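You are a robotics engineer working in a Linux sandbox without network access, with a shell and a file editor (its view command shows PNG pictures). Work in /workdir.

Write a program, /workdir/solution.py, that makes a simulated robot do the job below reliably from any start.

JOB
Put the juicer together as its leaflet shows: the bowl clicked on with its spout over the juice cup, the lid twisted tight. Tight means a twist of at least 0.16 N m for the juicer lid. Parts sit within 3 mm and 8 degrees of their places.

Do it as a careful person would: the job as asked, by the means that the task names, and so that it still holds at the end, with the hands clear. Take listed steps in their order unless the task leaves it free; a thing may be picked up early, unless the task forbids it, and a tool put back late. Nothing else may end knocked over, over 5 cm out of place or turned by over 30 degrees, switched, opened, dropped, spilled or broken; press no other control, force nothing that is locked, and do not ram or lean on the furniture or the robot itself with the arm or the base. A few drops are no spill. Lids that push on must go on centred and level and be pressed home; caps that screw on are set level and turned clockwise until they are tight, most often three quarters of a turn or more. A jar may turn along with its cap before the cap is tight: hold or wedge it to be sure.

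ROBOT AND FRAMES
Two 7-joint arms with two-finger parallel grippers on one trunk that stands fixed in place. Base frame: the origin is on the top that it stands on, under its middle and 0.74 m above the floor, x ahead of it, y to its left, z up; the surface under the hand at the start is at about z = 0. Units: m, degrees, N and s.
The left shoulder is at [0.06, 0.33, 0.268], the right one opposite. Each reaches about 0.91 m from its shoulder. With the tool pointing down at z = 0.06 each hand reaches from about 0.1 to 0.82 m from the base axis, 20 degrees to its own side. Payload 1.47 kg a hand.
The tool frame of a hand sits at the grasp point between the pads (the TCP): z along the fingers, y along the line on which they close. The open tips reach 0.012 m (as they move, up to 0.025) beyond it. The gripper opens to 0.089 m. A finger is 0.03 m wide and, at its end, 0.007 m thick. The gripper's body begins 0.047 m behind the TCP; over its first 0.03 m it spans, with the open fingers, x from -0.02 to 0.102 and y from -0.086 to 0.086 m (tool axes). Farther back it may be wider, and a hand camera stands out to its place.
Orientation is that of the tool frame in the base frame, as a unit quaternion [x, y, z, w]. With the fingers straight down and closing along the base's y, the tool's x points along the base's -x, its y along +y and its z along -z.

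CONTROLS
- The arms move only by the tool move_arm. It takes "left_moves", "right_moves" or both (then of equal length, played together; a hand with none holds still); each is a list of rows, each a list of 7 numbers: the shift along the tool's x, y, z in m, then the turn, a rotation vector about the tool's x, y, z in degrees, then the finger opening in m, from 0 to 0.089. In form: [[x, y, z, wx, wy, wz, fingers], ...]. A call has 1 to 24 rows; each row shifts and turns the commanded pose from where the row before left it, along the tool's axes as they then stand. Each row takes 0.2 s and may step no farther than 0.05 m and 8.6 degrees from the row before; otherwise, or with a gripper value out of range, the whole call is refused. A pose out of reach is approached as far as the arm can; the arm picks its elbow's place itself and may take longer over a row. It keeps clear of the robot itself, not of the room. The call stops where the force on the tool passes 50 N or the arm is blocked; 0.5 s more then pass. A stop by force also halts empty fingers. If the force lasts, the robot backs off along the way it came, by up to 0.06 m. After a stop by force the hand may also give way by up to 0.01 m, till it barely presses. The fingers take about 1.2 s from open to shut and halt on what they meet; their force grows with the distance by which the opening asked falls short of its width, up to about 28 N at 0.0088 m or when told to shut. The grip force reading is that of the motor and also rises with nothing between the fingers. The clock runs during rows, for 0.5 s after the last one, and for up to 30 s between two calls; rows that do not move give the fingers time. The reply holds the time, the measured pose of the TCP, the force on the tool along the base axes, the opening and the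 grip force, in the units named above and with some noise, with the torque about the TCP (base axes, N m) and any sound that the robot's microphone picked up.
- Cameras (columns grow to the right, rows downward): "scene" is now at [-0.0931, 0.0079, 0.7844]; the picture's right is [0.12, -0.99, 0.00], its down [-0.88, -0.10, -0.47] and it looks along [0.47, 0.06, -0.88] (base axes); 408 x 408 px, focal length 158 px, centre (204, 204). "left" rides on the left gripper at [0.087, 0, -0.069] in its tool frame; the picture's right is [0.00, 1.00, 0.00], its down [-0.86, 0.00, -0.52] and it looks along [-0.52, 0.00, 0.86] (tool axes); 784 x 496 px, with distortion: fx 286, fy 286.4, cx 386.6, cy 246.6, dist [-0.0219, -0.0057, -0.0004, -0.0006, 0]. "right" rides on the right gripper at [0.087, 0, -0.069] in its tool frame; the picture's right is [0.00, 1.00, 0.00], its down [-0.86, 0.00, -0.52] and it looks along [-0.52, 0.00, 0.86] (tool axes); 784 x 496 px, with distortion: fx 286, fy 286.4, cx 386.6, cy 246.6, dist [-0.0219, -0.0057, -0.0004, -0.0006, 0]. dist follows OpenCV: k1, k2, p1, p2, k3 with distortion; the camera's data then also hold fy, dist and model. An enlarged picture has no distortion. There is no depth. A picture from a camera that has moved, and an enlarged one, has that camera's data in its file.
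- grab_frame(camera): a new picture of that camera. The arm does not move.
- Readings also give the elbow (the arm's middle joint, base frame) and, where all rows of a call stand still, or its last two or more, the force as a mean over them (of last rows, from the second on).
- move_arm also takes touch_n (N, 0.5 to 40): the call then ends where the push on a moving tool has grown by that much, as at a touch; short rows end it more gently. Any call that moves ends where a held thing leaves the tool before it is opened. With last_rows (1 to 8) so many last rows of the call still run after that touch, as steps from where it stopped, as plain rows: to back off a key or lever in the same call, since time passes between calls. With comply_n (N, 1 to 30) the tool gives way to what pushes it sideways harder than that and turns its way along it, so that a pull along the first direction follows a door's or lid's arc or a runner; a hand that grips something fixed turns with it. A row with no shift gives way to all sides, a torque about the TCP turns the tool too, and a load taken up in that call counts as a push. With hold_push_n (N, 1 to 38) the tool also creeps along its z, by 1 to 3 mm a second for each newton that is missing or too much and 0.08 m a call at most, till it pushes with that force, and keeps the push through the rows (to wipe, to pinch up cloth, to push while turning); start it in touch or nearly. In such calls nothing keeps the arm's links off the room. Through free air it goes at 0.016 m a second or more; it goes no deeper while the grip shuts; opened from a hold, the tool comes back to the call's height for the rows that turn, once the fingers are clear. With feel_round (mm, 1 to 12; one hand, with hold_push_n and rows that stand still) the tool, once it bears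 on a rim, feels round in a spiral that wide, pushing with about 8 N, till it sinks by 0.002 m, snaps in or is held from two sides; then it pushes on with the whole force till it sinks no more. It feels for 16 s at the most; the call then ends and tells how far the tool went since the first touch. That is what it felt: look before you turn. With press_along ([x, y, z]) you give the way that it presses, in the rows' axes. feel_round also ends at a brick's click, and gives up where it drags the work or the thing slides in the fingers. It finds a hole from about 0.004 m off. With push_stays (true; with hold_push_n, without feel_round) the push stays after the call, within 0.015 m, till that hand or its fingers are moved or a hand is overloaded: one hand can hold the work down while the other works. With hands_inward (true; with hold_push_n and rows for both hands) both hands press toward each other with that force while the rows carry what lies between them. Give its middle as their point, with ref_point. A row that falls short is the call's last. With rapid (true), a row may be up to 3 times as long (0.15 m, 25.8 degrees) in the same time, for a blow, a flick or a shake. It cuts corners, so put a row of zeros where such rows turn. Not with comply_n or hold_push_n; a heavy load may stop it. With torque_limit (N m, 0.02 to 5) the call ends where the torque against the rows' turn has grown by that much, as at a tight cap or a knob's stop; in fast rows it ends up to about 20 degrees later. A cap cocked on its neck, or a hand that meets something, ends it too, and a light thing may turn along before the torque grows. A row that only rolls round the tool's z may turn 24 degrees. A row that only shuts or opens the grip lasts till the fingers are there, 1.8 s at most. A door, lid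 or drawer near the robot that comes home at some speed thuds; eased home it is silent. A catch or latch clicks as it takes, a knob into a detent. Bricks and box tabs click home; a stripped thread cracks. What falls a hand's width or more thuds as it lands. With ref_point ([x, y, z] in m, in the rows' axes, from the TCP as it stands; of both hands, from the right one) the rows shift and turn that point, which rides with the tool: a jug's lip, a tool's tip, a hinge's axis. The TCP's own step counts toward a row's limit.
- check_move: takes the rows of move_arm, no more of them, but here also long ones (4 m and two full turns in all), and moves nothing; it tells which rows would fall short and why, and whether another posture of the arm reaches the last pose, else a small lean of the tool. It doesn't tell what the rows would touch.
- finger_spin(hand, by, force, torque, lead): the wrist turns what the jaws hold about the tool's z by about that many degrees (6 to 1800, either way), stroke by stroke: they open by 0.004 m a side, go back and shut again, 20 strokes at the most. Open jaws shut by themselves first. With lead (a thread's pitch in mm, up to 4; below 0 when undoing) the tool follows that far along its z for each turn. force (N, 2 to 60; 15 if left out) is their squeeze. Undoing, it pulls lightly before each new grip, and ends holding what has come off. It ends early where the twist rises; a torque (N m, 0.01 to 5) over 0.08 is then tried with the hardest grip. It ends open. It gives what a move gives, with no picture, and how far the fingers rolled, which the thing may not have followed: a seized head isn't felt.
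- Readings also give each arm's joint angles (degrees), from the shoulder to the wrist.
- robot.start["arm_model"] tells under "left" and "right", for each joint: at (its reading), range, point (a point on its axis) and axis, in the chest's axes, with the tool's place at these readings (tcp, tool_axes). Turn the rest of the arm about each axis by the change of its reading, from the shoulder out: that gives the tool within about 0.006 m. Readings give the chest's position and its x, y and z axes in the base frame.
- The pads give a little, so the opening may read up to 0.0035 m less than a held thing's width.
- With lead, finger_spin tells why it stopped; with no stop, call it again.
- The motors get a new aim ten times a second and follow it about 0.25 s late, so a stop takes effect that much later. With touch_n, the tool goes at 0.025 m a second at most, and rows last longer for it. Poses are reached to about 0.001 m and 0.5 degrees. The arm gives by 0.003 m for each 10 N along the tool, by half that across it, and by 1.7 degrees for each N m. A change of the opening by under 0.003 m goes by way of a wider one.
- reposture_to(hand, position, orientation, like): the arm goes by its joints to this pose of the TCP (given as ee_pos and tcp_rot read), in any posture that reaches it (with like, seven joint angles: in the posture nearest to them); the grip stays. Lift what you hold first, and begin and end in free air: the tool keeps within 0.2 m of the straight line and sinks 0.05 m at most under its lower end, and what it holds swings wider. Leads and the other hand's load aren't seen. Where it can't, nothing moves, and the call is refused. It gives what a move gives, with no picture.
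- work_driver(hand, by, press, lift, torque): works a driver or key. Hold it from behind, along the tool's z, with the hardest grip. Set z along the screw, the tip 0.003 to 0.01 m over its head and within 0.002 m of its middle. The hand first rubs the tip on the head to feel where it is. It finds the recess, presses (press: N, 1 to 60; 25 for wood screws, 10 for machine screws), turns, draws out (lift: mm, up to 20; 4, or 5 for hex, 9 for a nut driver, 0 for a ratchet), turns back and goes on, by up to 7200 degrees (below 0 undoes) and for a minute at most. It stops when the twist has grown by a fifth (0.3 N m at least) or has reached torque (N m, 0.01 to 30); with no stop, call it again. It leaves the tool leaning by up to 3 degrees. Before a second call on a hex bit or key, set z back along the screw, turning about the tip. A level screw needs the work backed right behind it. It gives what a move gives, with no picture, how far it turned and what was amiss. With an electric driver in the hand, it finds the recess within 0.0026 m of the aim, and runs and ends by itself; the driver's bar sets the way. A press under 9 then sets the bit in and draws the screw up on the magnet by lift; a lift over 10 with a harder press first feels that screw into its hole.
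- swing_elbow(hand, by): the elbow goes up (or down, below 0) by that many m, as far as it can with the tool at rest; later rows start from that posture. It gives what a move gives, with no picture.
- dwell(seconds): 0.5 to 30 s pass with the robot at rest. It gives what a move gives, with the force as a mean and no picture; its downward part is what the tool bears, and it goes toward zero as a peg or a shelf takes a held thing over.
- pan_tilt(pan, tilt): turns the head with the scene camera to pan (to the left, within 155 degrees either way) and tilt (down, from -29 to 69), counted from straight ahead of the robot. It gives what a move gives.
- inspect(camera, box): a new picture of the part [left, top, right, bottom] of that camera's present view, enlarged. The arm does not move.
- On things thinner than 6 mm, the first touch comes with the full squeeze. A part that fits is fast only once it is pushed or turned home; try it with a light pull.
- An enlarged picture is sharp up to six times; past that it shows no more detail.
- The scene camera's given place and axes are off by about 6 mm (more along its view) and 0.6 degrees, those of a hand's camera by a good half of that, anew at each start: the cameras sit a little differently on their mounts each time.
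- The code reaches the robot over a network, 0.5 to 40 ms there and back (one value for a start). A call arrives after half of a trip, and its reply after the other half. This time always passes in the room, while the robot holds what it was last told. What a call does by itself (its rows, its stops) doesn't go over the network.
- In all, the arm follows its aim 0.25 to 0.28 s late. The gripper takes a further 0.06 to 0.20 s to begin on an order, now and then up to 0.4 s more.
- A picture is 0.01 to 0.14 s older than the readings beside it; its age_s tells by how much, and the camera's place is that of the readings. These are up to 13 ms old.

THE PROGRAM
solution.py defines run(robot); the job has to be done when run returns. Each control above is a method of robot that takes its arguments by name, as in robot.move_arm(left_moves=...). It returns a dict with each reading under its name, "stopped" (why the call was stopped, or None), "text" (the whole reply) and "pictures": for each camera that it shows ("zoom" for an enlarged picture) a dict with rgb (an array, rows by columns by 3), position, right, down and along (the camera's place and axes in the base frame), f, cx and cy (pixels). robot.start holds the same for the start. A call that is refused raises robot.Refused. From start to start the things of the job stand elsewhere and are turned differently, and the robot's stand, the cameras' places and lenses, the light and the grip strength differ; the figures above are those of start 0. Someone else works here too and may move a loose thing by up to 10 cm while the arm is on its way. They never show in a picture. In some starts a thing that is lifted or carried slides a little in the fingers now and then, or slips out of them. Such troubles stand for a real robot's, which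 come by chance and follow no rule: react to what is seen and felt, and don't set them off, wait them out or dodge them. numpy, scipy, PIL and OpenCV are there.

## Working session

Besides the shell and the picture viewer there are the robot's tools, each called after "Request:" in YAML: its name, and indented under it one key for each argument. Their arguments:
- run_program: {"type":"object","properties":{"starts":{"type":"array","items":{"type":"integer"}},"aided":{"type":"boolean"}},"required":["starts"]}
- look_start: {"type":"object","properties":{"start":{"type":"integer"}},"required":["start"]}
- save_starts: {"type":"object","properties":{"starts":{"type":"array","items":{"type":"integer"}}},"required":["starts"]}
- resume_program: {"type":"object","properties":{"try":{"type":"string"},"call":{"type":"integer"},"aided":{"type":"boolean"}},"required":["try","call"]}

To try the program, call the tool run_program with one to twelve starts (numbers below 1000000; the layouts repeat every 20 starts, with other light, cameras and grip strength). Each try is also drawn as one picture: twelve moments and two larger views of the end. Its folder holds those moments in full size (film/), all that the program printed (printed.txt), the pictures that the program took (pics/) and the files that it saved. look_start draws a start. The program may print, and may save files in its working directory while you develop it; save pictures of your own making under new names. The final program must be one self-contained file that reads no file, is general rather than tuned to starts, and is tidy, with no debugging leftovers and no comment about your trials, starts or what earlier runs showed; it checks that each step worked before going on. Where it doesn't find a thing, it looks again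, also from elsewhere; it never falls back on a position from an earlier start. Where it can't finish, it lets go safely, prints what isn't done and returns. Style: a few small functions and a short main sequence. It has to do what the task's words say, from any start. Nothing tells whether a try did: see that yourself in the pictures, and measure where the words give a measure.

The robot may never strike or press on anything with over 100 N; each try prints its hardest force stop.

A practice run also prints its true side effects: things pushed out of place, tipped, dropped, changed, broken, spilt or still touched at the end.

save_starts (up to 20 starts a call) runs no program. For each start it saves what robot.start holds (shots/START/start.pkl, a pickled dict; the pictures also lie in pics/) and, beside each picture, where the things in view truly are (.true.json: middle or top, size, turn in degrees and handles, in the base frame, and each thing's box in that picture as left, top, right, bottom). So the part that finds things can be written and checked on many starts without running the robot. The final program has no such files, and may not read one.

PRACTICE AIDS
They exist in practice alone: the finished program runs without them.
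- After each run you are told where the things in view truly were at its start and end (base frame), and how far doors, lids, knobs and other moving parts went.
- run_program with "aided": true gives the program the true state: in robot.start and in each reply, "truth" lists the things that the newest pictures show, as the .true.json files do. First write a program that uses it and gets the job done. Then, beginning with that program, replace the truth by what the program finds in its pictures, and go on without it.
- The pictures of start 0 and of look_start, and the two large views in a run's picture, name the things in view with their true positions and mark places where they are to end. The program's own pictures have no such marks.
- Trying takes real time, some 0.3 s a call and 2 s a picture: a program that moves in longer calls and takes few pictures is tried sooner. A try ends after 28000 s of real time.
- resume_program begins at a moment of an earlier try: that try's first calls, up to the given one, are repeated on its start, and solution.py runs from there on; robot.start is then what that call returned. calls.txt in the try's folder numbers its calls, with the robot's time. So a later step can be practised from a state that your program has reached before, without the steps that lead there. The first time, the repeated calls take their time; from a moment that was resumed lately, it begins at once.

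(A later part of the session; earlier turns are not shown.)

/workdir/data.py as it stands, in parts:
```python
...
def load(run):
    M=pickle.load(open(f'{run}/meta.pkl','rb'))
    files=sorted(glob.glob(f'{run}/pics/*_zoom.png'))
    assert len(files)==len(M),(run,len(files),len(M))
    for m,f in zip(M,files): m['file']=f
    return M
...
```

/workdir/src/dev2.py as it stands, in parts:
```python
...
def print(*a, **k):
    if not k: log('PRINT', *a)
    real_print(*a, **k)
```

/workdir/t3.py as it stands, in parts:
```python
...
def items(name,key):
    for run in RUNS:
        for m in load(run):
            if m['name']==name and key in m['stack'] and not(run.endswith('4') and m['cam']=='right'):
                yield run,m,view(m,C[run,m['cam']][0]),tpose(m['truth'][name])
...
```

```bash
cd /workdir && grep -E "^(15[2-9]|16[0-4]|17[0-1]) " runs/034_start67/log.txt | cut -c1-200; sed -n '/^59 /,/^73 /p' runs/034_start57/log.txt | grep -v FIND | cut -c1-230; ls runs/034_start57/film; python - <<'E'
from data import *
M=load('runs/034_start57')
for m in M:
    if 50<m['n']<76: print(m['n'],m['cam'],m['stack'][-40:],m['file'], {k:(v['centre'],v['yaw']) for k,v in m['truth'].items() if 'tray' in k and 'left' in k or 'leaf' in k})
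E
```

```text
152 265s r lower (195.4 105.3 279.3 y-130 t1.5) F [-0.7, -0.5, -1.6] Tz -0.01 w6.2 J 32 -6 38 114 6 71 19 Ez0.56  
153 267s r lower (193.9 106.0 268.8 y-130 t1.6) F [-0.3, 0.8, -0.6] Tz -0.01 w6.2 J 32 -6 38 115 5 69 19 Ez0.56  
154 272s r lower (194.8 105.2 209.9 y-130 t1.5) F [0.2, 0.5, 0.7] Tz 0.02 w6.2 J 32 -3 39 122 4 59 20 Ez0.56 STOP  22 (right hand): the force on the tool changed by as much as was asked; the commanded
155 272s r let_go>fingers (194.4 105.5 210.4 y-130 t1.6) F [-1.6, 0.6, 1.7] Tz 0.02 w11.7 J 32 -3 39 122 4 59 20 Ez0.56  
156 274s r let_go>fingers (194.4 105.6 210.1 y-130 t1.6) F [-0.5, 0.7, 3.6] Tz -0.04 w21.7 J 32 -2 39 122 4 59 20 Ez0.56  
157 275s r let_go (194.8 102.7 269.9 y-130 t1.6) F [-0.3, -0.1, 0.2] Tz 0.0 w21.7 J 32 -6 38 116 6 69 18 Ez0.56  
159 280s r check>nudge>travel (163.6 131.1 249.8 y-39 t0.3) F [1.2, -0.4, 0.1] Tz -0.01 w0.0 J 38 0 39 113 0 67 -63 Ez0.56  
160 280s r check>nudge>travel (163.4 129.0 230.6 y-40 t0.3) F [-0.4, -0.2, 0.4] Tz 0.0 w0.0 J 38 0 40 116 0 64 -63 Ez0.56  
161 284s r check>nudge (164.2 130.7 167.6 y-40 t0.3) F [0.6, -0.8, 0.3] Tz 0.02 w0.0 J 38 6 39 122 -4 53 -60 Ez0.56  
162 285s r check>nudge (155.7 137.9 166.0 y-40 t0.2) F [-0.3, -0.1, 0.3] Tz 0.03 w0.0 J 40 7 40 121 -5 53 -58 Ez0.56  
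163 286s r check>nudge (163.9 129.9 165.6 y-39 t0.5) F [0.2, -0.8, 0.2] Tz -0.03 w0.0 J 39 5 40 123 -5 53 -60 Ez0.55  
164 287s r check>nudge (163.2 133.7 230.3 y-39 t0.0) F [-0.4, -0.5, 0.0] Tz 0.04 w30.8 J 38 1 40 115 -1 64 -62 Ez0.56  
170 296s r check>nudge (154.5 137.1 167.3 y-43 t0.1) F [-0.7, -0.1, -0.1] Tz 0.01 w0.1 J 40 7 40 121 -6 54 -54 Ez0.55  
171 297s r check>nudge (164.0 129.5 165.8 y-43 t0.1) F [0.1, 0.3, 0.0] Tz -0.03 w0.1 J 38 6 40 122 -4 53 -56 Ez0.56  
59 126s l lower>size_up>travel (284.8 410.8 90.6 y-146 t10.2) F [0.5, -0.4, 0.0] Tz 0.02 w53.5 J 1 -27 -25 164 -11 51 21 Ez0.55  
  MOVED wiper cage [0.44, 0.539, 0.042] [0.328, 0.45, 0.042] 0
  MOVED juicer lid [0.436, 0.409, 0.041] [0.391, 0.336, 0.041] 0
  MOVED left juicer tray [0.341, 0.473, 0.006] [0.276, 0.342, 0.006] 0
  MOVED juicer leaflet [0.546, 0.1, 0.133] [0.549, 0.081, 0.133] 0
60 129s l lower>size_up>travel (194.2 156.8 152.4 y-157 t9.6) F [0.1, 0.2, 0.6] Tz 0.0 w42.7 J 37 -47 7 167 15 65 57 Ez0.50 STOP  15 (left hand): the held thing left the tool; the commanded pose is now the measured one 
PRINT the left hand did not get through; trying again
61 132s l rest_load>put_down>travel (223.2 204.8 93.8 y140 t9.6) F [-0.1, -0.9, 3.9] Tz 0.02 w0.2 J 41 -35 -4 170 -3 54 0 Ez0.54  
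62 134s l let_go>fingers (222.8 205.6 92.6 y140 t9.8) F [0.3, -0.6, -0.7] Tz 0.01 w59.0 J 41 -35 -4 170 -3 54 0 Ez0.54  
63 135s l let_go>fingers (222.8 205.7 92.5 y140 t9.8) F [-0.2, -0.2, -0.3] Tz 0.03 w68.9 J 41 -35 -4 170 -3 54 0 Ez0.54  
64 136s l let_go (229.7 198.3 151.2 y140 t9.8) F [-0.3, -0.4, -0.1] Tz 0.01 w68.9 J 42 -40 -4 163 -3 67 1 Ez0.52  
65 139s l survey>overview>park>travel (430.4 457.5 420.1 y-180 t7.9) F [-0.3, -0.1, 0.5] Tz -0.02 w68.9 J 23 -26 -31 108 -12 87 -7 Ez0.55  
    EXAM juicer lid 0.77 (392.3 337.0 3.0 y-85 t0.0) d(1.3 1.0 -1.0) Tt0
    EXAM wiper cage 0.77 (327.8 450.2 2.4 y134 t0.0) d(-0.2 0.2 -1.6) Tt0
PLAN juice cup left 0 (242.4 208.0 1.5 y29 t0.0) lean 10
74 153s l pick>travel (252.6 195.7 149.8 y129 t10.1) F [-0.4, 0.7, -0.3] Tz -0.03 w77.6 J 44 -35 -7 160 -7 65 -9 Ez0.54  
75 154s l pick>travel (252.2 195.8 134.7 y129 t10.0) F [0.6, 0.5, 0.4] Tz -0.03 w77.6 J 44 -33 -7 161 -7 62 -9 Ez0.54  
  SIGHT juice cup (242.2 206.4 3.5 y29 t0.0) d(0.2 0.4 -0.5) Tt0 0.94 5
77 155s l pick (252.5 193.9 136.6 y129 t10.0) F [0.9, 0.1, 0.5] Tz 0.0 w77.6 J 44 -33 -7 161 -7 62 -8 Ez0.54  
78 157s l pick (246.5 200.4 102.1 y129 t10.0) F [-0.7, -0.7, -0.5] Tz -0.01 w77.6 J 43 -30 -7 166 -7 55 -8 Ez0.55  
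79 159s l pick (243.9 203.1 68.5 y129 t10.0) F [0.6, 0.4, -0.5] Tz 0.0 w77.6 J 43 -25 -7 168 -8 46 -8 Ez0.55  
80 160s l pick>fingers (244.0 203.5 68.3 y129 t9.6) F [1.0, -0.3, 0.6] Tz 0.01 w54.2 J 43 -25 -8 169 -8 46 -9 Ez0.55  
81 162s l  (243.7 204.3 88.4 y129 t9.7) F [0.2, 0.9, -0.8] Tz 0.04 w54.2 J 44 -29 -9 168 -9 51 -8 Ez0.55  
  LOAD juice cup (241.5 206.8 23.8 y29 t0.1) d(0.6 -0.2 -0.2) Tt0 0.93 3 slid 0.5
83 166s l lower>size_up>travel (137.4 116.1 226.2 y-157 t9.5) F [-0.5, -0.8, -0.5] Tz 0.01 w54.2 J 44 -53 13 157 20 79 70 Ez0.49  
84 167s l lower>size_up>travel>lift_elbow (137.5 116.1 225.8 y-157 t9.6) F [0.1, 0.4, -1.4] Tz -0.02 w54.2 J 57 -52 3 158 12 76 79 Ez0.49  
  JUICER True d(-0.0 -0.5 0.0) dy0.0 Tt0 0.89 3
86 171s l lower>travel (299.6 96.2 108.3 y-157 t9.5) F [-0.3, 0.3, -0.3] Tz -0.02 w54.2 J 49 -12 -9 150 10 46 56 Ez0.56  
  LOAD juice cup (296.6 94.8 43.8 y103 t0.1) d(-0.5 -0.2 -0.2) Tt0 0.92 3 slid 0.3
88 173s l lower (301.5 95.9 85.4 y-157 t9.5) F [-0.5, 0.3, -1.0] Tz -0.01 w54.2 J 49 -8 -9 151 11 41 54 Ez0.57  
  LOAD juice cup (298.4 94.3 20.8 y103 t0.2) d(-0.6 0.4 -0.2) Tt0 0.93 3 slid 0.1
90 174s l lower (301.4 94.8 83.2 y-157 t9.6) F [0.0, -0.1, -0.1] Tz -0.01 w54.2 J 49 -7 -9 151 12 41 54 Ez0.56  
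91 176s l lower (302.0 95.2 75.5 y-157 t9.5) F [-0.3, 0.4, -0.9] Tz 0.0 w54.2 J 49 -6 -9 152 12 39 53 Ez0.56  
92 177s l lower (301.7 95.4 75.1 y-157 t9.5) F [0.0, 0.0, -0.7] Tz -0.01 w54.2 J 49 -6 -9 152 12 39 53 Ez0.56 STOP  2 (left hand): the force on the tool changed by as much as was asked; the commanded pose now li 
93 178s l let_go>fingers (301.7 95.3 75.0 y-157 t9.4) F [0.2, -0.5, 0.2] Tz -0.02 w58.8 J 49 -6 -9 151 12 40 54 Ez0.56  
94 180s l let_go>fingers (301.7 95.3 75.0 y-157 t9.4) F [-0.1, -0.3, -0.2] Tz 0.0 w68.9 J 49 -6 -9 151 12 40 54 Ez0.56  
95 181s l let_go (311.1 99.4 133.6 y-157 t9.8) F [-1.2, -0.8, -0.1] Tz 0.0 w68.9 J 47 -13 -9 147 8 51 56 Ez0.57  
  ON juice cup ('(-0.5 -0.8 -0.5 y0 t0.4)', 'd(-0.0 0.0 -0.5) Tt0', True) [0.91] 0.93 3
PRINT the juice cup is in place
97 182s l plan>make_way>park>travel (311.1 100.4 151.5 y-157 t9.7) F [-0.2, 0.1, 0.4] Tz 0.02 w68.9 J 46 -15 -8 146 8 55 57 Ez0.56  
98 185s l plan>make_way>park>travel (433.3 455.7 421.2 y180 t7.9) F [1.2, 0.1, -0.1] Tz 0.02 w68.9 J 36 -29 -39 107 -18 88 -2 Ez0.55  
99 186s l plan>make_way>park>travel>lift_elbow (433.3 454.9 420.9 y180 t7.9) F [0.4, 0.2, -0.4] Tz 0.05 w68.9 J 2 -22 -17 107 -4 86 -14 Ez0.56  
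100 187s l plan>make_way>park>travel (430.0 461.2 419.1 y180 t8.0) F [-0.2, 0.3, 0.0] Tz 0.0 w68.9 J 2 -22 -18 108 -4 85 -15 Ez0.56  
PLAN juicing bowl right 0 (248.5 -202.2 2.1 y-10 t0.0) lean 0
102 190s r pick>travel (263.3 -157.2 155.3 y160 t0.3) F [0.6, -0.4, -0.6] Tz 0.0 w31.1 J 41 -37 -1 162 -1 55 61 Ez0.53  
  SIGHT juicing bowl (248.4 -201.5 2.9 y-13 t0.0) d(0.6 0.7 -1.1) dy-0.8 Tt0 0.76 7
104 192s r pick (267.3 -157.0 157.5 y157 t0.1) F [0.4, 1.0, -0.1] Tz -0.02 w31.1 J 40 -37 -1 161 0 55 63 Ez0.54  
105 194s r pick (266.5 -156.9 121.5 y157 t0.0) F [0.3, 0.0, -0.6] Tz 0.03 w31.1 J 40 -32 0 165 0 47 63 Ez0.54  
106 196s r pick (265.9 -155.8 87.8 y157 t0.1) F [-0.1, 0.6, 0.6] Tz 0.0 w31.1 J 40 -26 0 167 0 38 63 Ez0.56  
107 197s r pick>fingers (266.0 -154.7 87.7 y157 t0.1) F [1.3, -0.1, -0.3] Tz 0.02 w4.7 J 40 -26 0 167 0 38 63 Ez0.56  
108 198s r  (265.4 -153.6 107.3 y157 t0.2) F [0.2, 0.4, -1.9] Tz -0.03 w4.7 J 40 -29 0 166 0 43 63 Ez0.55  
  LOAD juicing bowl (246.6 -198.8 22.1 y-14 t0.4) d(-0.2 1.0 -0.9) dy-0.2 Tt0 0.72 53 slid 0.5
110 201s r lower>size_up>travel (264.9 -152.9 114.0 y157 t0.2) F [-0.4, -0.8, -1.8] Tz -0.01 w4.7 J 40 -30 0 165 0 45 63 Ez0.55  
111 206s r lower>size_up>travel (278.6 18.2 245.8 y-66 t0.3) F [-0.5, 0.6, -1.7] Tz -0.02 w4.7 J 68 -12 -9 126 -2 65 -55 Ez0.56  
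  JUICER True d(0.8 -0.4 0.0) dy0.0 Tt0 0.88 3
113 209s r lower>travel (170.7 17.6 245.1 y-66 t0.3) F [0.1, 0.4, -1.7] Tz 0.0 w4.7 J 72 -21 0 135 0 66 -42 Ez0.56  
  LOAD juicing bowl (216.6 36.8 157.2 y124 t0.5) d(1.3 -1.9 0.2) dy1.2 Tt0 0.79 53 slid 3.4
115 212s r lower (169.9 21.0 225.4 y-67 t0.7) F [0.8, 0.4, -3.0] Tz -0.03 w4.7 J 71 -20 1 138 1 62 -41 Ez0.56  
  LOAD juicing bowl (216.4 40.3 138.1 y123 t0.2) d(1.5 -1.5 -0.9) dy1.4 Tt0 0.8 53 slid 0.2
117 214s r lower (168.6 21.0 223.3 y-67 t0.8) F [0.6, 0.1, -2.2] Tz 0.0 w4.7 J 71 -20 1 138 1 61 -41 Ez0.56  
118 217s r lower (168.0 21.6 210.1 y-67 t0.6) F [0.0, -0.2, -1.4] Tz 0.02 w4.7 J 71 -19 2 139 1 59 -40 Ez0.56  
119 219s r lower (169.8 20.1 189.4 y-67 t0.7) F [-0.6, 0.2, -1.4] Tz 0.06 w4.7 J 71 -18 1 142 1 55 -41 Ez0.56  
120 220s r press (168.6 20.8 186.4 y-67 t0.5) F [-2.7, 1.3, 1.9] Tz -0.01 w4.7 J 71 -17 2 142 1 55 -40 Ez0.56  HEARD snap
121 222s r let_go>fingers (168.5 20.8 186.4 y-67 t0.5) F [0.5, -0.4, 0.3] Tz 0.01 w10.7 J 71 -17 2 142 1 55 -40 Ez0.56  
122 223s r let_go>fingers (168.5 20.8 186.4 y-67 t0.5) F [-0.2, -0.3, 0.8] Tz -0.01 w21.9 J 71 -17 2 142 1 55 -40 Ez0.56  
123 224s r let_go (169.3 19.7 246.7 y-67 t0.6) F [-0.5, 0.0, 0.4] Tz -0.01 w21.9 J 70 -21 2 135 1 66 -41 Ez0.56  
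  ON juicing bowl ('(-0.7 -0.3 -1.0 y-1 t0.4)', 'd(1.0 -1.6 -1.0) dy-0.3 Tt0', True) [0.85] 0.85 3
PRINT the juicing bowl is in place
125 229s r plan>make_way>park>travel (431.5 -300.1 418.0 y180 t7.7) F [-0.4, -0.3, 0.1] Tz 0.0 w21.9 J 29 -26 -17 111 -9 86 13 Ez0.55  
PLAN wiper cage left 0 (327.8 450.2 2.4 y134 t0.0) lean 0
127 231s l pick>travel (323.2 403.7 157.3 y174 t0.2) F [0.2, -0.4, -0.1] Tz 0.01 w31.2 J -1 -37 -15 160 -11 56 -13 Ez0.53  
  SIGHT wiper cage (328.4 449.9 3.5 y134 t0.0) d(0.4 -0.1 -0.5) Tt0 0.91 5
129 232s l pick (323.3 403.5 159.6 y174 t0.3) F [0.3, 0.6, 0.2] Tz -0.02 w31.2 J 0 -37 -15 160 -11 56 -13 Ez0.53  
130 234s l pick (323.0 405.1 126.3 y174 t0.3) F [-0.5, 0.2, -0.1] Tz -0.01 w31.2 J -1 -33 -16 164 -12 49 -13 Ez0.54  
131 236s l pick (323.0 405.8 89.8 y174 t0.3) F [0.2, 0.1, 0.6] Tz 0.01 w31.2 J -1 -26 -18 166 -12 39 -14 Ez0.55  
132 238s l pick>fingers (323.1 405.8 89.8 y174 t0.3) F [1.0, 0.2, -0.2] Tz -0.01 w5.6 J -1 -26 -18 166 -12 39 -14 Ez0.55  
133 238s l  (322.2 406.9 110.9 y174 t0.3) F [0.0, 0.3, -0.9] Tz -0.01 w5.6 J -1 -30 -17 165 -12 45 -14 Ez0.55  
  LOAD wiper cage (326.6 451.7 24.9 y134 t0.2) d(-0.4 -0.2 -0.1) Tt0 0.85 3 slid 0.9
135 244s l lower>size_up>travel (288.1 99.0 248.1 y88 t0.2) F [0.0, 0.2, -0.4] Tz -0.04 w5.6 J 45 -29 0 141 0 69 -47 Ez0.55  
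136 246s l lower>size_up>travel (278.2 74.7 299.9 y82 t0.5) F [-0.3, -0.3, -0.9] Tz 0.0 w5.6 J 47 -28 1 131 1 77 -50 Ez0.55  
  JUICER True d(-0.3 0.1 0.0) dy-1.3 Tt0 0.81 3
138 248s l lower>travel (167.2 50.2 300.2 y82 t0.3) F [-0.6, -0.4, 0.3] Tz 0.01 w5.6 J 54 -36 11 136 7 79 -37 Ez0.54  
139 249s l lower>travel (170.0 45.6 301.3 y82 t0.3) F [-0.1, 0.5, 0.1] Tz -0.02 w5.6 J 54 -35 11 136 7 79 -37 Ez0.54  
  LOAD wiper cage (214.6 39.2 215.1 y42 t0.1) d(-0.3 0.2 0.1) Tt0 0.86 3 slid 0.4
141 251s l lower (170.5 45.0 280.1 y82 t0.6) F [0.2, 0.9, -0.4] Tz 0.0 w5.6 J 54 -36 11 139 7 75 -37 Ez0.54  
  LOAD wiper cage (215.3 38.0 193.8 y42 t0.4) d(0.3 0.2 -0.2) Tt1 0.86 3 slid 0.4
143 252s l lower (170.6 45.1 277.1 y82 t0.1) F [-0.4, 0.2, -1.2] Tz 0.01 w5.6 J 54 -35 12 140 7 75 -37 Ez0.54  
144 254s l lower (170.6 44.7 269.5 y82 t0.3) F [-0.8, 0.3, -0.4] Tz 0.03 w5.6 J 54 -35 12 141 7 74 -37 Ez0.54 STOP  7 (left hand): the force on the tool changed by as much as was asked; the commanded pose now li 
145 255s l lower (170.4 46.0 276.1 y82 t0.3) F [0.3, -1.1, -0.3] Tz 0.0 w5.6 J 54 -35 12 140 7 75 -37 Ez0.54  
146 257s l lower (170.3 46.1 268.8 y82 t0.3) F [-1.1, 0.1, -0.1] Tz 0.02 w5.6 J 54 -35 12 141 7 74 -37 Ez0.54 STOP  7 (left hand): the force on the tool changed by as much as was asked; the commanded pose now li 
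147 258s l lower (169.0 46.4 275.0 y82 t0.6) F [-0.1, -0.2, -0.6] Tz -0.03 w5.6 J 54 -36 12 140 7 74 -36 Ez0.54  
148 260s l lower (168.0 47.6 268.4 y82 t0.7) F [0.6, -0.1, 0.8] Tz -0.01 w5.6 J 54 -36 12 142 7 73 -37 Ez0.54 STOP  7 (left hand): the force on the tool changed by as much as was asked; the commanded pose now li 
149 260s l lower (168.0 46.8 275.4 y82 t0.5) F [-0.8, -0.2, -0.1] Tz 0.01 w5.6 J 54 -35 12 140 7 75 -36 Ez0.54  
150 262s l lower (168.7 46.6 268.5 y82 t0.1) F [0.6, -0.5, -0.7] Tz -0.07 w5.6 J 54 -35 12 141 7 74 -36 Ez0.54 STOP  8 (left hand): the force on the tool changed by as much as was asked; the commanded pose now li 
151 263s l lower (169.2 49.1 275.4 y81 t0.5) F [-0.2, 0.3, -0.8] Tz 0.01 w5.6 J 54 -36 11 140 7 75 -37 Ez0.54  
152 264s l lower>size_up>travel (169.5 49.2 298.9 y81 t0.9) F [0.3, 0.0, -0.3] Tz 0.02 w5.6 J 54 -36 11 137 7 79 -38 Ez0.53  
153 266s l lower>size_up>travel (277.0 77.3 302.0 y81 t0.4) F [-0.5, -0.6, -0.5] Tz 0.0 w5.6 J 48 -29 1 132 1 77 -50 Ez0.55  
  JUICER True d(-0.1 -0.2 0.0) dy-1.3 Tt0 0.8 3
155 268s l lower>travel (172.0 46.1 302.4 y81 t0.6) F [0.3, 0.8, -0.8] Tz 0.03 w5.6 J 53 -35 11 136 7 79 -38 Ez0.54  
  LOAD wiper cage (216.3 39.4 216.1 y40 t0.3) d(0.5 -0.5 0.1) Tt1 0.86 5 slid 0.4
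157 270s l lower (168.3 44.7 279.1 y83 t0.3) F [0.0, 0.5, -0.2] Tz 0.0 w5.6 J 53 -36 13 139 8 76 -36 Ez0.53  
  LOAD wiper cage (213.2 39.3 193.3 y42 t0.2) d(0.1 0.3 -0.7) Tt0 0.85 7 slid 0.4
159 272s l lower (168.0 45.1 276.1 y82 t0.1) F [0.4, 0.7, -0.6] Tz 0.0 w5.6 J 53 -36 13 140 8 75 -36 Ez0.54  
160 274s l lower (169.7 44.1 268.9 y82 t0.1) F [-0.9, 0.1, 0.0] Tz 0.01 w5.6 J 53 -35 13 141 8 74 -36 Ez0.54 STOP  7 (left hand): the force on the tool changed by as much as was asked; the commanded pose now li 
161 274s l lower (169.3 46.5 274.8 y82 t0.9) F [-1.2, -0.5, -0.9] Tz 0.0 w5.6 J 53 -36 12 140 8 75 -37 Ez0.54  
162 276s l lower (168.8 46.6 264.2 y83 t0.8) F [1.3, 0.1, 0.1] Tz 0.0 w5.6 J 53 -36 13 142 8 73 -36 Ez0.54  
163 281s l lower (168.9 45.5 210.0 y83 t0.6) F [0.4, 1.1, 1.0] Tz 0.01 w5.6 J 53 -33 14 149 9 63 -36 Ez0.54 STOP  21 (left hand): the force on the tool changed by as much as was asked; the commanded pose now l 
164 283s l let_go>fingers (169.9 45.7 210.1 y83 t0.5) F [-0.2, -0.4, -0.3] Tz 0.04 w12.0 J 53 -33 14 149 9 63 -36 Ez0.54  
165 284s l let_go>fingers (169.9 45.7 210.1 y83 t0.6) F [0.2, 0.1, 0.7] Tz 0.04 w22.1 J 53 -33 14 149 9 63 -36 Ez0.54  
166 285s l let_go (170.1 46.7 269.7 y83 t0.6) F [0.0, -0.5, 0.8] Tz 0.01 w22.1 J 53 -36 12 141 8 74 -36 Ez0.54  
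  JUICER True d(0.0 -0.5 0.0) dy-1.3 Tt0 0.78 3
  ON wiper cage ('(-0.8 -0.6 -0.1 y-0 t0.3)', 'd(0.1 -0.6 -0.1) Tt0', True) [0.57] 0.82 6
PRINT the wiper cage is in place
168 291s l plan>make_way>park>travel (430.2 461.3 419.0 y180 t8.1) F [0.5, 0.0, -0.1] Tz 0.01 w22.1 J 10 -23 -23 108 -7 85 -12 Ez0.56  
PLAN juicer sieve right 0 (484.4 -314.3 2.9 y67 t0.0) lean 0
170 293s r pick>travel (468.8 -353.0 159.8 y157 t0.3) F [0.0, 0.5, -0.4] Tz 0.02 w30.8 J 21 -7 -24 136 -4 51 23 Ez0.56  
  SIGHT juicer sieve (482.7 -313.2 3.8 y65 t0.0) d(0.7 -0.2 -0.2) Tt0 0.88 4
172 295s r pick (465.7 -349.4 163.5 y155 t0.2) F [-0.4, -0.1, 0.4] Tz 0.01 w30.8 J 21 -8 -23 136 -4 51 25 Ez0.56  
173 298s r pick (466.0 -348.5 128.1 y155 t0.2) F [-0.4, -0.2, -0.8] Tz 0.04 w30.8 J 21 -4 -24 139 -2 44 24 Ez0.57  
174 300s r pick (465.8 -348.5 93.7 y155 t0.2) F [0.1, -0.3, -0.2] Tz 0.0 w30.8 J 21 1 -24 141 0 38 22 Ez0.56  
175 301s r pick>fingers (465.8 -348.4 93.8 y156 t0.3) F [-0.1, 0.6, -0.6] Tz 0.02 w6.5 J 21 1 -24 141 1 38 21 Ez0.56  
< truncated lines 136-177 >
...26 -18 37 127 12 68 -14 Ez0.56  
  JUICER True d(0.5 -1.0 0.0) dy-1.3 Tt0 0.76 3
  ON auger ('(-0.8 0.1 -0.6 y-0 t0.6)', 'd(0.3 -1.2 -0.6) Tt0', True) [0.75] 0.86 6
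PRINT the auger is in place
217 374s r plan>make_way>park>travel (431.1 -298.9 421.9 y-180 t7.9) F [-1.1, -0.9, 0.2] Tz 0.02 w33.3 J -2 -24 5 111 2 86 3 Ez0.55  
PLAN juicer lid left 0 (392.3 337.0 3.0 y-85 t0.0) lean 10
219 377s l pick>travel (380.7 351.9 148.0 y135 t10.2) F [0.8, -0.6, 0.1] Tz 0.0 w71.2 J 20 -31 -29 159 -10 43 -44 Ez0.54  
220 378s l pick>travel (381.6 346.9 132.5 y135 t9.9) F [0.2, 0.4, 0.2] Tz -0.01 w71.2 J 21 -29 -30 160 -9 40 -44 Ez0.55  
  SIGHT juicer lid (391.0 336.1 3.7 y-85 t0.0) d(-0.0 0.1 -0.3) Tt0 0.92 4
222 379s l pick (380.3 346.5 133.6 y135 t9.9) F [-0.4, 0.8, -1.0] Tz -0.01 w71.2 J 21 -29 -30 160 -10 40 -44 Ez0.54  
223 381s l pick (383.9 342.0 99.1 y135 t9.9) F [-0.8, -0.2, -0.7] Tz -0.02 w71.2 J 24 -22 -32 162 -7 31 -46 Ez0.56  
224 383s l pick (389.8 337.2 64.9 y135 t9.9) F [0.0, 0.3, 0.6] Tz -0.01 w71.2 J 30 -13 -36 163 0 22 -51 Ez0.57  
225 385s l pick>fingers (390.0 337.3 65.0 y135 t10.2) F [0.1, -0.2, -0.1] Tz 0.0 w46.6 J 29 -13 -36 163 0 22 -51 Ez0.57  
226 386s l  (390.8 337.5 86.4 y135 t10.2) F [0.7, 0.0, -1.6] Tz -0.01 w46.6 J 28 -18 -36 162 -6 27 -46 Ez0.56  
  LOAD juicer lid (391.9 337.0 25.3 y-85 t0.6) d(-0.1 -0.4 0.3) Tt0 0.86 38 slid 3.0
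228 392s l lower>size_up>travel (280.4 -46.9 276.1 y-119 t10.7) F [0.0, 0.0, -0.7] Tz 0.0 w46.6 J 27 -4 36 112 -7 77 126 Ez0.56  
  JUICER True d(-0.2 0.0 0.0) dy-1.3 Tt0 0.7 3
230 395s l lower>travel (211.6 38.3 273.9 y-118 t10.7) F [-0.1, 0.1, -0.5] Tz -0.01 w46.6 J 31 -28 31 132 5 78 118 Ez0.55  
  LOAD juicer lid (212.8 39.3 213.0 y22 t0.1) d(0.8 0.3 -0.0) Tt1 0.86 3 slid 0.6
232 397s l lower (212.6 38.1 253.3 y-118 t10.7) F [0.0, -0.3, -0.7] Tz 0.01 w46.6 J 32 -28 31 135 5 75 120 Ez0.55  
  LOAD juicer lid (213.7 39.0 192.2 y22 t0.2) d(0.7 -0.1 0.2) Tt1 0.88 3 slid 0.3
234 398s l lower (212.4 38.8 251.3 y-118 t10.7) F [0.5, -0.5, -0.5] Tz 0.02 w46.6 J 32 -28 31 135 5 74 120 Ez0.55  
235 400s l lower (213.5 39.2 240.1 y-118 t10.4) F [0.5, -0.4, -0.6] Tz 0.0 w46.6 J 32 -27 31 136 5 73 120 Ez0.55  
236 402s l press (213.4 38.8 238.5 y-118 t10.4) F [2.8, 1.7, 2.0] Tz -0.04 w46.6 J 32 -27 31 137 5 72 120 Ez0.55  
237 403s l tighten>press (213.2 38.9 238.3 y-130 t10.5) F [-0.8, 4.1, 7.9] Tz 0.0 w46.6 J 34 -28 30 138 4 70 109 Ez0.55  
238 404s l tighten>press (213.0 39.1 238.0 y-142 t10.6) F [-0.2, 0.4, 6.7] Tz 0.04 w46.6 J 37 -30 28 140 3 68 98 Ez0.54  
239 405s l tighten>press (213.0 39.3 237.9 y-154 t10.6) F [-0.2, 1.9, 9.3] Tz 0.08 w46.6 J 40 -31 25 142 2 66 87 Ez0.55  
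240 406s l tighten>press (213.0 39.6 237.5 y-167 t10.4) F [0.3, 1.2, 6.2] Tz 0.02 w46.6 J 43 -33 22 144 2 64 75 Ez0.54  
241 406s l tighten>press (212.5 39.7 236.9 y-178 t10.7) F [-0.5, 2.4, 8.2] Tz 0.05 w46.6 J 46 -34 19 146 1 62 64 Ez0.54  
242 407s l tighten>press (212.6 39.9 236.6 y170 t10.6) F [-0.6, 1.8, 7.8] Tz 0.01 w46.6 J 49 -35 16 148 1 60 52 Ez0.53  
243 408s l tighten>press (212.7 40.3 236.4 y158 t10.8) F [0.6, -0.4, 9.5] Tz 0.01 w46.6 J 52 -36 13 150 1 58 40 Ez0.53  
244 409s l tighten>press (212.9 40.5 236.1 y146 t10.8) F [-0.5, 1.6, 9.6] Tz -0.02 w46.6 J 55 -37 9 151 0 57 28 Ez0.53  
245 410s l tighten>press (213.2 40.9 235.8 y134 t10.8) F [-3.2, 0.1, 6.3] Tz 0.0 w46.6 J 58 -38 5 151 0 56 16 Ez0.53  
246 411s l tighten>press (213.4 41.0 235.6 y122 t10.8) F [-0.4, -0.5, 9.2] Tz 0.06 w46.6 J 61 -38 1 152 0 55 4 Ez0.53  
247 412s l tighten>press (213.7 41.1 235.3 y110 t10.7) F [-1.6, 0.2, 7.8] Tz 0.04 w46.6 J 64 -38 -3 152 0 56 -9 Ez0.53  
248 413s l tighten>press (213.9 41.2 235.1 y98 t10.8) F [-0.7, 0.4, 8.2] Tz 0.03 w46.6 J 67 -37 -7 151 0 56 -21 Ez0.53  
249 414s l tighten>press (214.2 41.1 234.9 y86 t10.8) F [-1.9, -0.1, 10.1] Tz 0.1 w46.6 J 70 -37 -11 150 0 57 -33 Ez0.53  
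250 416s l tighten>press (214.3 41.1 234.8 y82 t10.8) F [-0.1, 1.3, 9.1] Tz 0.13 w46.6 J 71 -36 -12 150 0 58 -37 Ez0.54  
251 417s l tighten>press (214.3 41.1 234.7 y78 t10.8) F [1.3, -0.5, 8.2] Tz 0.18 w46.6 J 72 -36 -13 149 -1 58 -41 Ez0.54  
252 419s l tighten>press (214.4 41.1 234.6 y74 t10.8) F [0.2, 0.8, 10.8] Tz 0.21 w46.6 J 73 -36 -14 149 -1 58 -45 Ez0.54  
253 420s l tighten>press (214.7 41.0 234.4 y70 t10.8) F [-0.4, 1.9, 10.2] Tz 0.28 w46.6 J 74 -35 -16 148 -1 59 -49 Ez0.54  
254 422s l tighten>press (214.8 41.1 234.3 y66 t11.0) F [0.0, -0.2, 8.6] Tz 0.29 w46.6 J 75 -35 -17 148 -1 59 -53 Ez0.54  
255 423s l tighten>press (214.8 41.0 234.2 y62 t11.0) F [0.4, 1.2, 9.2] Tz 0.31 w46.6 J 76 -35 -18 148 -1 60 -57 Ez0.54  
256 425s l let_go>fingers (214.8 41.0 234.2 y62 t11.0) F [-0.2, 0.0, -0.2] Tz -0.01 w51.5 J 76 -35 -18 148 -1 60 -57 Ez0.54  
257 426s l let_go>fingers (214.8 41.0 234.1 y62 t11.0) F [-1.0, 0.5, 0.0] Tz -0.02 w61.7 J 76 -35 -18 148 -1 60 -57 Ez0.54  
258 428s l let_go (220.8 54.0 285.6 y62 t10.6) F [-0.6, -0.2, 0.2] Tz 0.0 w61.7 J 75 -37 -17 141 -1 70 -57 Ez0.53  
  ON juicer lid ('(-0.4 -0.2 0.5 y0 t0.2)', 'd(0.4 -0.1 0.5) Tt0', True) [0.92] 0.93 3
PRINT the juicer lid is in place
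PLAN pusher left 1 (597.5 442.5 0.5 y167 t0.0) lean 40
261 433s l pick>travel (538.9 441.7 151.1 y177 t40.1) F [0.1, 0.3, -0.4] Tz -0.01 w72.2 J 71 -17 -87 152 8 -9 -33 Ez0.55  
262 435s l pick>travel (543.0 447.6 134.4 y177 t39.7) F [0.2, -0.5, -0.5] Tz 0.05 w72.2 J 83 -18 -99 151 9 -11 -35 Ez0.55  
  SIGHT pusher (598.2 442.4 -0.4 y167 t0.0) d(0.2 -0.6 -0.4) Tt0 0.93 4
264 436s l pick (543.1 447.4 133.2 y176 t39.7) F [-0.4, -0.1, -0.3] Tz 0.0 w72.2 J 84 -18 -100 151 9 -11 -35 Ez0.54  
265 438s l pick (566.3 444.6 106.5 y176 t40.0) F [-0.6, 0.7, -0.5] Tz -0.01 w72.2 J 106 -22 -119 146 12 -16 -39 Ez0.53  
266 440s l pick (587.5 444.2 78.8 y176 t40.0) F [-0.2, 0.4, 0.0] Tz -0.01 w72.2 J 118 -28 -130 142 15 -19 -42 Ez0.51  
267 442s l pick>fingers (587.5 443.9 78.9 y176 t40.0) F [0.6, 0.2, 0.1] Tz 0.03 w47.9 J 118 -28 -130 142 15 -19 -42 Ez0.51  
268 443s l  (586.9 444.8 100.3 y176 t40.0) F [-0.5, 0.2, -0.2] Tz 0.01 w47.9 J 114 -25 -126 142 15 -15 -40 Ez0.52  
  LOAD pusher (597.6 444.1 20.8 y166 t0.1) d(-0.3 0.1 -0.2) Tt0 0.89 3 slid 0.8
PRINT the pusher needs another grip; trying again
270 444s l rest_load>put_down>travel (587.1 445.6 106.4 y176 t40.0) F [0.6, -0.7, -0.6] Tz -0.02 w47.9 J 113 -24 -125 142 15 -14 -40 Ez0.52  
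271 449s l rest_load>put_down>travel (224.9 179.3 107.5 y60 t40.1) F [0.0, 0.2, -0.7] Tz -0.01 w47.9 J 64 -60 -73 172 -23 54 -90 Ez0.43  
  LOAD pusher (218.8 168.0 23.0 y50 t1.7) d(-0.6 0.0 -0.0) Tt0 0.9 3 slid 5.5
273 450s l rest_load>put_down (224.6 180.2 102.9 y60 t38.7) F [-0.2, -0.5, -1.2] Tz -0.02 w47.9 J 64 -60 -73 172 -24 53 -90 Ez0.43  
274 452s l rest_load>put_down (224.8 179.8 96.3 y60 t38.2) F [0.8, -0.4, 1.0] Tz -0.03 w47.9 J 65 -58 -74 172 -24 51 -90 Ez0.43 STOP  5 (left hand): the force on the tool changed by as much as was asked; the commanded pose now li 
275 453s l let_go>fingers (224.7 179.9 96.3 y60 t38.4) F [-0.6, 0.3, -0.1] Tz -0.02 w53.7 J 65 -58 -74 172 -24 51 -90 Ez0.43  
276 454s l let_go>fingers (224.7 179.9 96.2 y60 t38.4) F [0.4, -0.4, 1.0] Tz -0.05 w64.1 J 65 -58 -74 172 -24 51 -90 Ez0.43  
277 455s l let_go (243.8 211.5 143.5 y60 t38.3) F [-0.3, -0.1, 0.0] Tz -0.01 w64.1 J 59 -64 -66 166 -20 66 -90 Ez0.41  
278 456s l survey>overview>park>travel (243.2 209.9 154.9 y60 t38.3) F [-0.6, -0.6, 0.3] Tz 0.03 w64.1 J 59 -66 -64 165 -18 67 -89 Ez0.41  
279 460s l survey>overview>park>travel (429.5 465.9 419.3 y-180 t8.3) F [-0.4, 0.2, 0.5] Tz -0.02 w64.1 J 18 -25 -30 108 -10 86 -10 Ez0.56  
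280 461s l survey>overview>park>travel (429.5 459.2 419.6 y180 t7.7) F [-0.1, -0.1, 0.2] Tz 0.0 w64.1 J 19 -25 -29 108 -11 86 -9 Ez0.56  
    EXAM pusher 0.70 (212.6 159.5 22.4 y94 t85.0) d(0.4 0.3 -0.3) Tt85
PLAN pusher left 1 (212.6 159.5 22.4 y94 t85.0) lean 50
289 468s l pick>travel (265.0 256.9 157.8 y70 t35.6) F [0.6, 0.6, 0.0] Tz 0.01 w73.0 J 55 -59 -63 159 -16 72 -88 Ez0.44  
290 469s l pick>travel (264.0 264.9 98.2 y70 t35.6) F [0.0, -0.2, -0.8] Tz 0.03 w73.0 J 58 -52 -74 162 -22 63 -93 Ez0.46  
  SIGHT pusher (212.2 159.6 22.6 y93 t84.8) d(0.4 0.2 0.1) Tt85 0.85 3
292 470s l pick (264.9 260.6 99.0 y69 t35.1) F [-0.1, -0.2, -0.1] Tz -0.02 w73.0 J 58 -52 -74 162 -22 62 -93 Ez0.46  
293 472s l pick (255.2 243.3 69.2 y69 t35.1) F [-0.2, -0.6, 0.5] Tz 0.0 w73.0 J 63 -50 -80 166 -25 54 -92 Ez0.46  
294 474s l pick (243.0 226.9 40.8 y69 t35.2) F [0.5, 0.1, -0.9] Tz 0.01 w73.0 J 70 -45 -88 169 -27 44 -92 Ez0.47  
295 476s l pick>fingers (243.0 226.9 40.9 y69 t35.1) F [-0.5, 0.3, 0.6] Tz 0.02 w48.4 J 70 -45 -88 169 -27 44 -92 Ez0.47  
296 477s l  (241.7 226.9 60.8 y69 t35.1) F [0.0, 0.9, 0.0] Tz -0.01 w48.4 J 64 -48 -80 169 -25 50 -91 Ez0.47  
  LOAD pusher (210.7 159.5 43.0 y93 t84.2) d(-0.2 0.1 0.8) Tt85 0.87 3 slid 1.0
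PRINT the pusher needs another grip; trying again
298 478s l rest_load>put_down>travel (242.0 226.5 66.8 y69 t35.1) F [-0.2, 0.8, -0.5] Tz -0.03 w48.4 J 63 -49 -79 169 -25 51 -90 Ez0.46  
299 482s l rest_load>put_down>travel (194.5 238.9 103.6 y170 t49.9) F [-0.3, 0.9, -0.2] Tz -0.01 w48.4 J 46 -3 -25 149 8 83 7 Ez0.56  
  LOAD pusher (184.2 239.7 27.4 y-170 t0.4) d(1.4 -0.0 -0.6) Tt1 0.9 4 slid 1.0
301 484s l rest_load>put_down (194.3 239.7 93.8 y170 t49.8) F [0.7, 0.0, 0.2] Tz 0.0 w48.4 J 46 -1 -25 149 8 81 6 Ez0.56  
302 486s l rest_load>put_down (193.6 239.8 80.1 y170 t49.8) F [0.2, -0.1, 1.1] Tz -0.05 w48.4 J 46 2 -24 150 9 78 5 Ez0.56 STOP  7 (left hand): the force on the tool changed by as much as was asked; the commanded pose now li 
303 486s l let_go>fingers (193.5 240.8 80.0 y170 t49.8) F [0.0, 0.2, 0.7] Tz -0.01 w54.4 J 46 2 -24 150 9 78 5 Ez0.56  
304 487s l let_go>fingers (193.5 240.9 79.9 y170 t49.7) F [0.5, -0.7, -1.1] Tz -0.04 w64.2 J 46 2 -25 150 9 78 5 Ez0.56  
305 489s l let_go (238.5 233.2 120.8 y170 t49.7) F [0.0, -0.5, -0.4] Tz -0.01 w64.2 J 44 2 -25 140 8 88 5 Ez0.56  
306 490s l survey>overview>park>travel (239.4 234.7 177.1 y170 t49.7) F [0.2, -0.4, 0.0] Tz -0.04 w64.2 J 44 -5 -24 136 6 97 9 Ez0.56  
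307 492s l survey>overview>park>travel (429.2 462.9 419.9 y-180 t8.0) F [0.2, -0.6, 0.5] Tz -0.02 w64.2 J 32 -29 -38 107 -17 88 -4 Ez0.54  
308 494s l survey>overview>park>travel>lift_elbow (428.2 462.9 419.4 y-180 t8.0) F [0.3, -0.2, 0.4] Tz -0.01 w64.2 J -6 -21 -12 108 -2 85 -17 Ez0.56  
PLAN pusher left 0 (176.2 245.7 3.5 y2 t0.3) lean 10
313 499s l pick>travel (189.7 232.2 155.9 y143 t9.8) F [-0.2, -0.3, -0.3] Tz -0.02 w73.1 J 22 -58 15 169 11 78 -12 Ez0.47  
314 499s l pick>travel (189.4 235.7 155.9 y142 t10.1) F [0.2, 0.0, -0.2] Tz 0.02 w73.1 J 21 -58 14 169 11 79 -13 Ez0.46  
  SIGHT pusher (182.7 242.1 3.7 y2 t0.0) d(-0.3 0.1 -0.3) Tt0 0.93 4
316 501s l pick (195.2 232.6 155.5 y143 t10.2) F [-0.4, -0.7, -1.2] Tz -0.03 w73.1 J 21 -56 15 168 11 77 -12 Ez0.47  
317 502s l pick (190.3 235.1 120.3 y143 t10.2) F [0.7, 0.7, 0.5] Tz -0.01 w73.1 J 22 -55 16 174 13 71 -12 Ez0.48  
318 504s l pick (187.2 239.4 87.0 y142 t10.0) F [0.1, -0.7, -0.3] Tz 0.0 w73.1 J 23 -52 17 178 14 63 -12 Ez0.49  
319 506s l pick>fingers (187.2 239.4 86.9 y142 t10.0) F [-0.2, 0.0, 0.4] Tz -0.01 w48.0 J 23 -52 17 178 14 63 -12 Ez0.49  
320 507s l  (186.7 240.5 108.5 y142 t9.9) F [0.4, -0.2, 0.8] Tz -0.02 w48.0 J 23 -56 16 176 13 69 -13 Ez0.47  
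  LOAD pusher (182.7 243.1 25.5 y2 t0.3) d(-0.3 -0.7 0.5) Tt0 0.87 3 slid 1.2
322 512s l lower>size_up>travel (276.4 125.8 359.2 y122 t10.3) F [-0.9, -0.2, -1.5] Tz 0.01 w48.0 J 20 -28 18 118 5 98 -22 Ez0.55  
  JUICER True d(-0.5 -0.5 0.0) dy-1.3 Tt0 0.94 3
324 516s l lower>travel (219.4 35.2 359.9 y122 t9.9) F [0.3, 0.6, -1.3] Tz 0.0 w48.0 J 25 -22 29 112 9 97 -7 Ez0.56  
  LOAD pusher (216.7 39.2 276.9 y-18 t0.2) d(0.7 -0.7 -0.1) Tt0 0.89 3 slid 0.1
326 518s l lower (217.2 37.2 337.0 y122 t9.9) F [-0.9, -0.9, -0.9] Tz -0.02 w48.0 J 25 -23 29 117 10 94 -8 Ez0.56  
  LOAD pusher (214.5 41.0 253.9 y-18 t0.3) d(0.6 -0.9 -0.1) Tt0 0.87 3 slid 0.3
328 519s l lower (217.4 36.4 334.9 y122 t10.0) F [-0.3, 0.2, -0.7] Tz -0.03 w48.0 J 25 -23 29 117 10 93 -8 Ez0.56  
329 521s l lower (216.7 35.1 322.9 y122 t10.4) F [-0.4, -0.1, -1.0] Tz 0.0 w48.0 J 25 -23 30 119 10 92 -7 Ez0.56  
330 525s l lower (216.1 34.7 270.5 y122 t10.2) F [-0.4, 0.4, 1.5] Tz 0.0 w48.0 J 26 -23 31 127 10 83 -7 Ez0.56  
331 526s l press (216.3 34.6 270.4 y121 t10.1) F [-1.1, 1.7, 5.1] Tz -0.08 w48.0 J 26 -23 31 127 11 83 -7 Ez0.56  
332 528s l let_go>fingers (216.2 34.6 270.4 y122 t10.2) F [0.2, 0.4, 0.3] Tz -0.02 w54.1 J 26 -23 31 127 10 83 -7 Ez0.56  
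333 529s l let_go>fingers (216.2 34.6 270.4 y122 t10.2) F [-0.9, -0.7, -0.2] Tz 0.01 w64.1 J 26 -23 31 127 10 83 -7 Ez0.56  
334 530s l let_go (221.9 26.2 327.4 y122 t10.2) F [0.1, -0.5, -0.9] Tz -0.02 w64.1 J 25 -21 30 117 9 92 -6 Ez0.56  
  JUICER True d(-0.1 -0.4 0.0) dy-1.3 Tt0 0.67 3
  ON pusher ('(-0.0 0.9 0.2 y0 t0.0)', 'd(-0.4 0.3 0.2) Tt0', True) [0.92] 0.92 6
PRINT the pusher is in place
336 535s l withdraw>park>travel (429.1 460.5 418.8 y180 t8.0) F [0.2, -0.9, 0.0] Tz -0.04 w64.1 J -2 -22 -14 108 -3 85 -16 Ez0.56  
END  cup 0.9/0 t0 bowl 0.9/0 t0 dy-1 cage 1.3/0 t0 ieve 1.3/0 t0 uger 0.4/0 t0  lid 0.4/0 t0 sher 1.2/0 t0
00_0s.png
01_30s.png
02_54s.png
03_90s.png
04_129s.png
05_166s.png
06_196s.png
07_246s.png
08_309s.png
09_383s.png
10_474s.png
11_535s.png
52 left pick>sight>look>picture runs/034_start57/pics/066_zoom.png {'juicer leaflet': ([0.546, 0.1, 0.133], -90.0), 'left juicer tray': ([0.341, 0.473, 0.006], -90.0)}
58 left see_load>look>picture runs/034_start57/pics/073_zoom.png {'juicer leaflet': ([0.546, 0.1, 0.133], -90.0), 'left juicer tray': ([0.341, 0.473, 0.006], -90.0)}
66 scene survey>overview runs/034_start57/pics/083_zoom.png {'juicer leaflet': ([0.549, 0.081, 0.133], -89.0), 'left juicer tray': ([0.276, 0.342, 0.006], -58.0)}
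67 left survey>overview>picture runs/034_start57/pics/084_zoom.png {'juicer leaflet': ([0.549, 0.081, 0.133], -89.0), 'left juicer tray': ([0.276, 0.342, 0.006], -58.0)}
68 right survey>overview>picture runs/034_start57/pics/085_zoom.png {'juicer leaflet': ([0.549, 0.081, 0.133], -89.0), 'left juicer tray': ([0.276, 0.342, 0.006], -58.0)}
69 left survey>recognise>examine>look>picture runs/034_start57/pics/086_zoom.png {'juicer leaflet': ([0.549, 0.081, 0.133], -89.0), 'left juicer tray': ([0.276, 0.342, 0.006], -58.0)}
70 right survey>recognise>examine>look>picture runs/034_start57/pics/087_zoom.png {'juicer leaflet': ([0.549, 0.081, 0.133], -89.0), 'left juicer tray': ([0.276, 0.342, 0.006], -58.0)}
71 left survey>recognise>examine>look>picture runs/034_start57/pics/088_zoom.png {'juicer leaflet': ([0.549, 0.081, 0.133], -89.0), 'left juicer tray': ([0.276, 0.342, 0.006], -58.0)}
72 right survey>recognise>examine>look>picture runs/034_start57/pics/090_zoom.png {'juicer leaflet': ([0.549, 0.081, 0.133], -89.0), 'left juicer tray': ([0.276, 0.342, 0.006], -58.0)}
```

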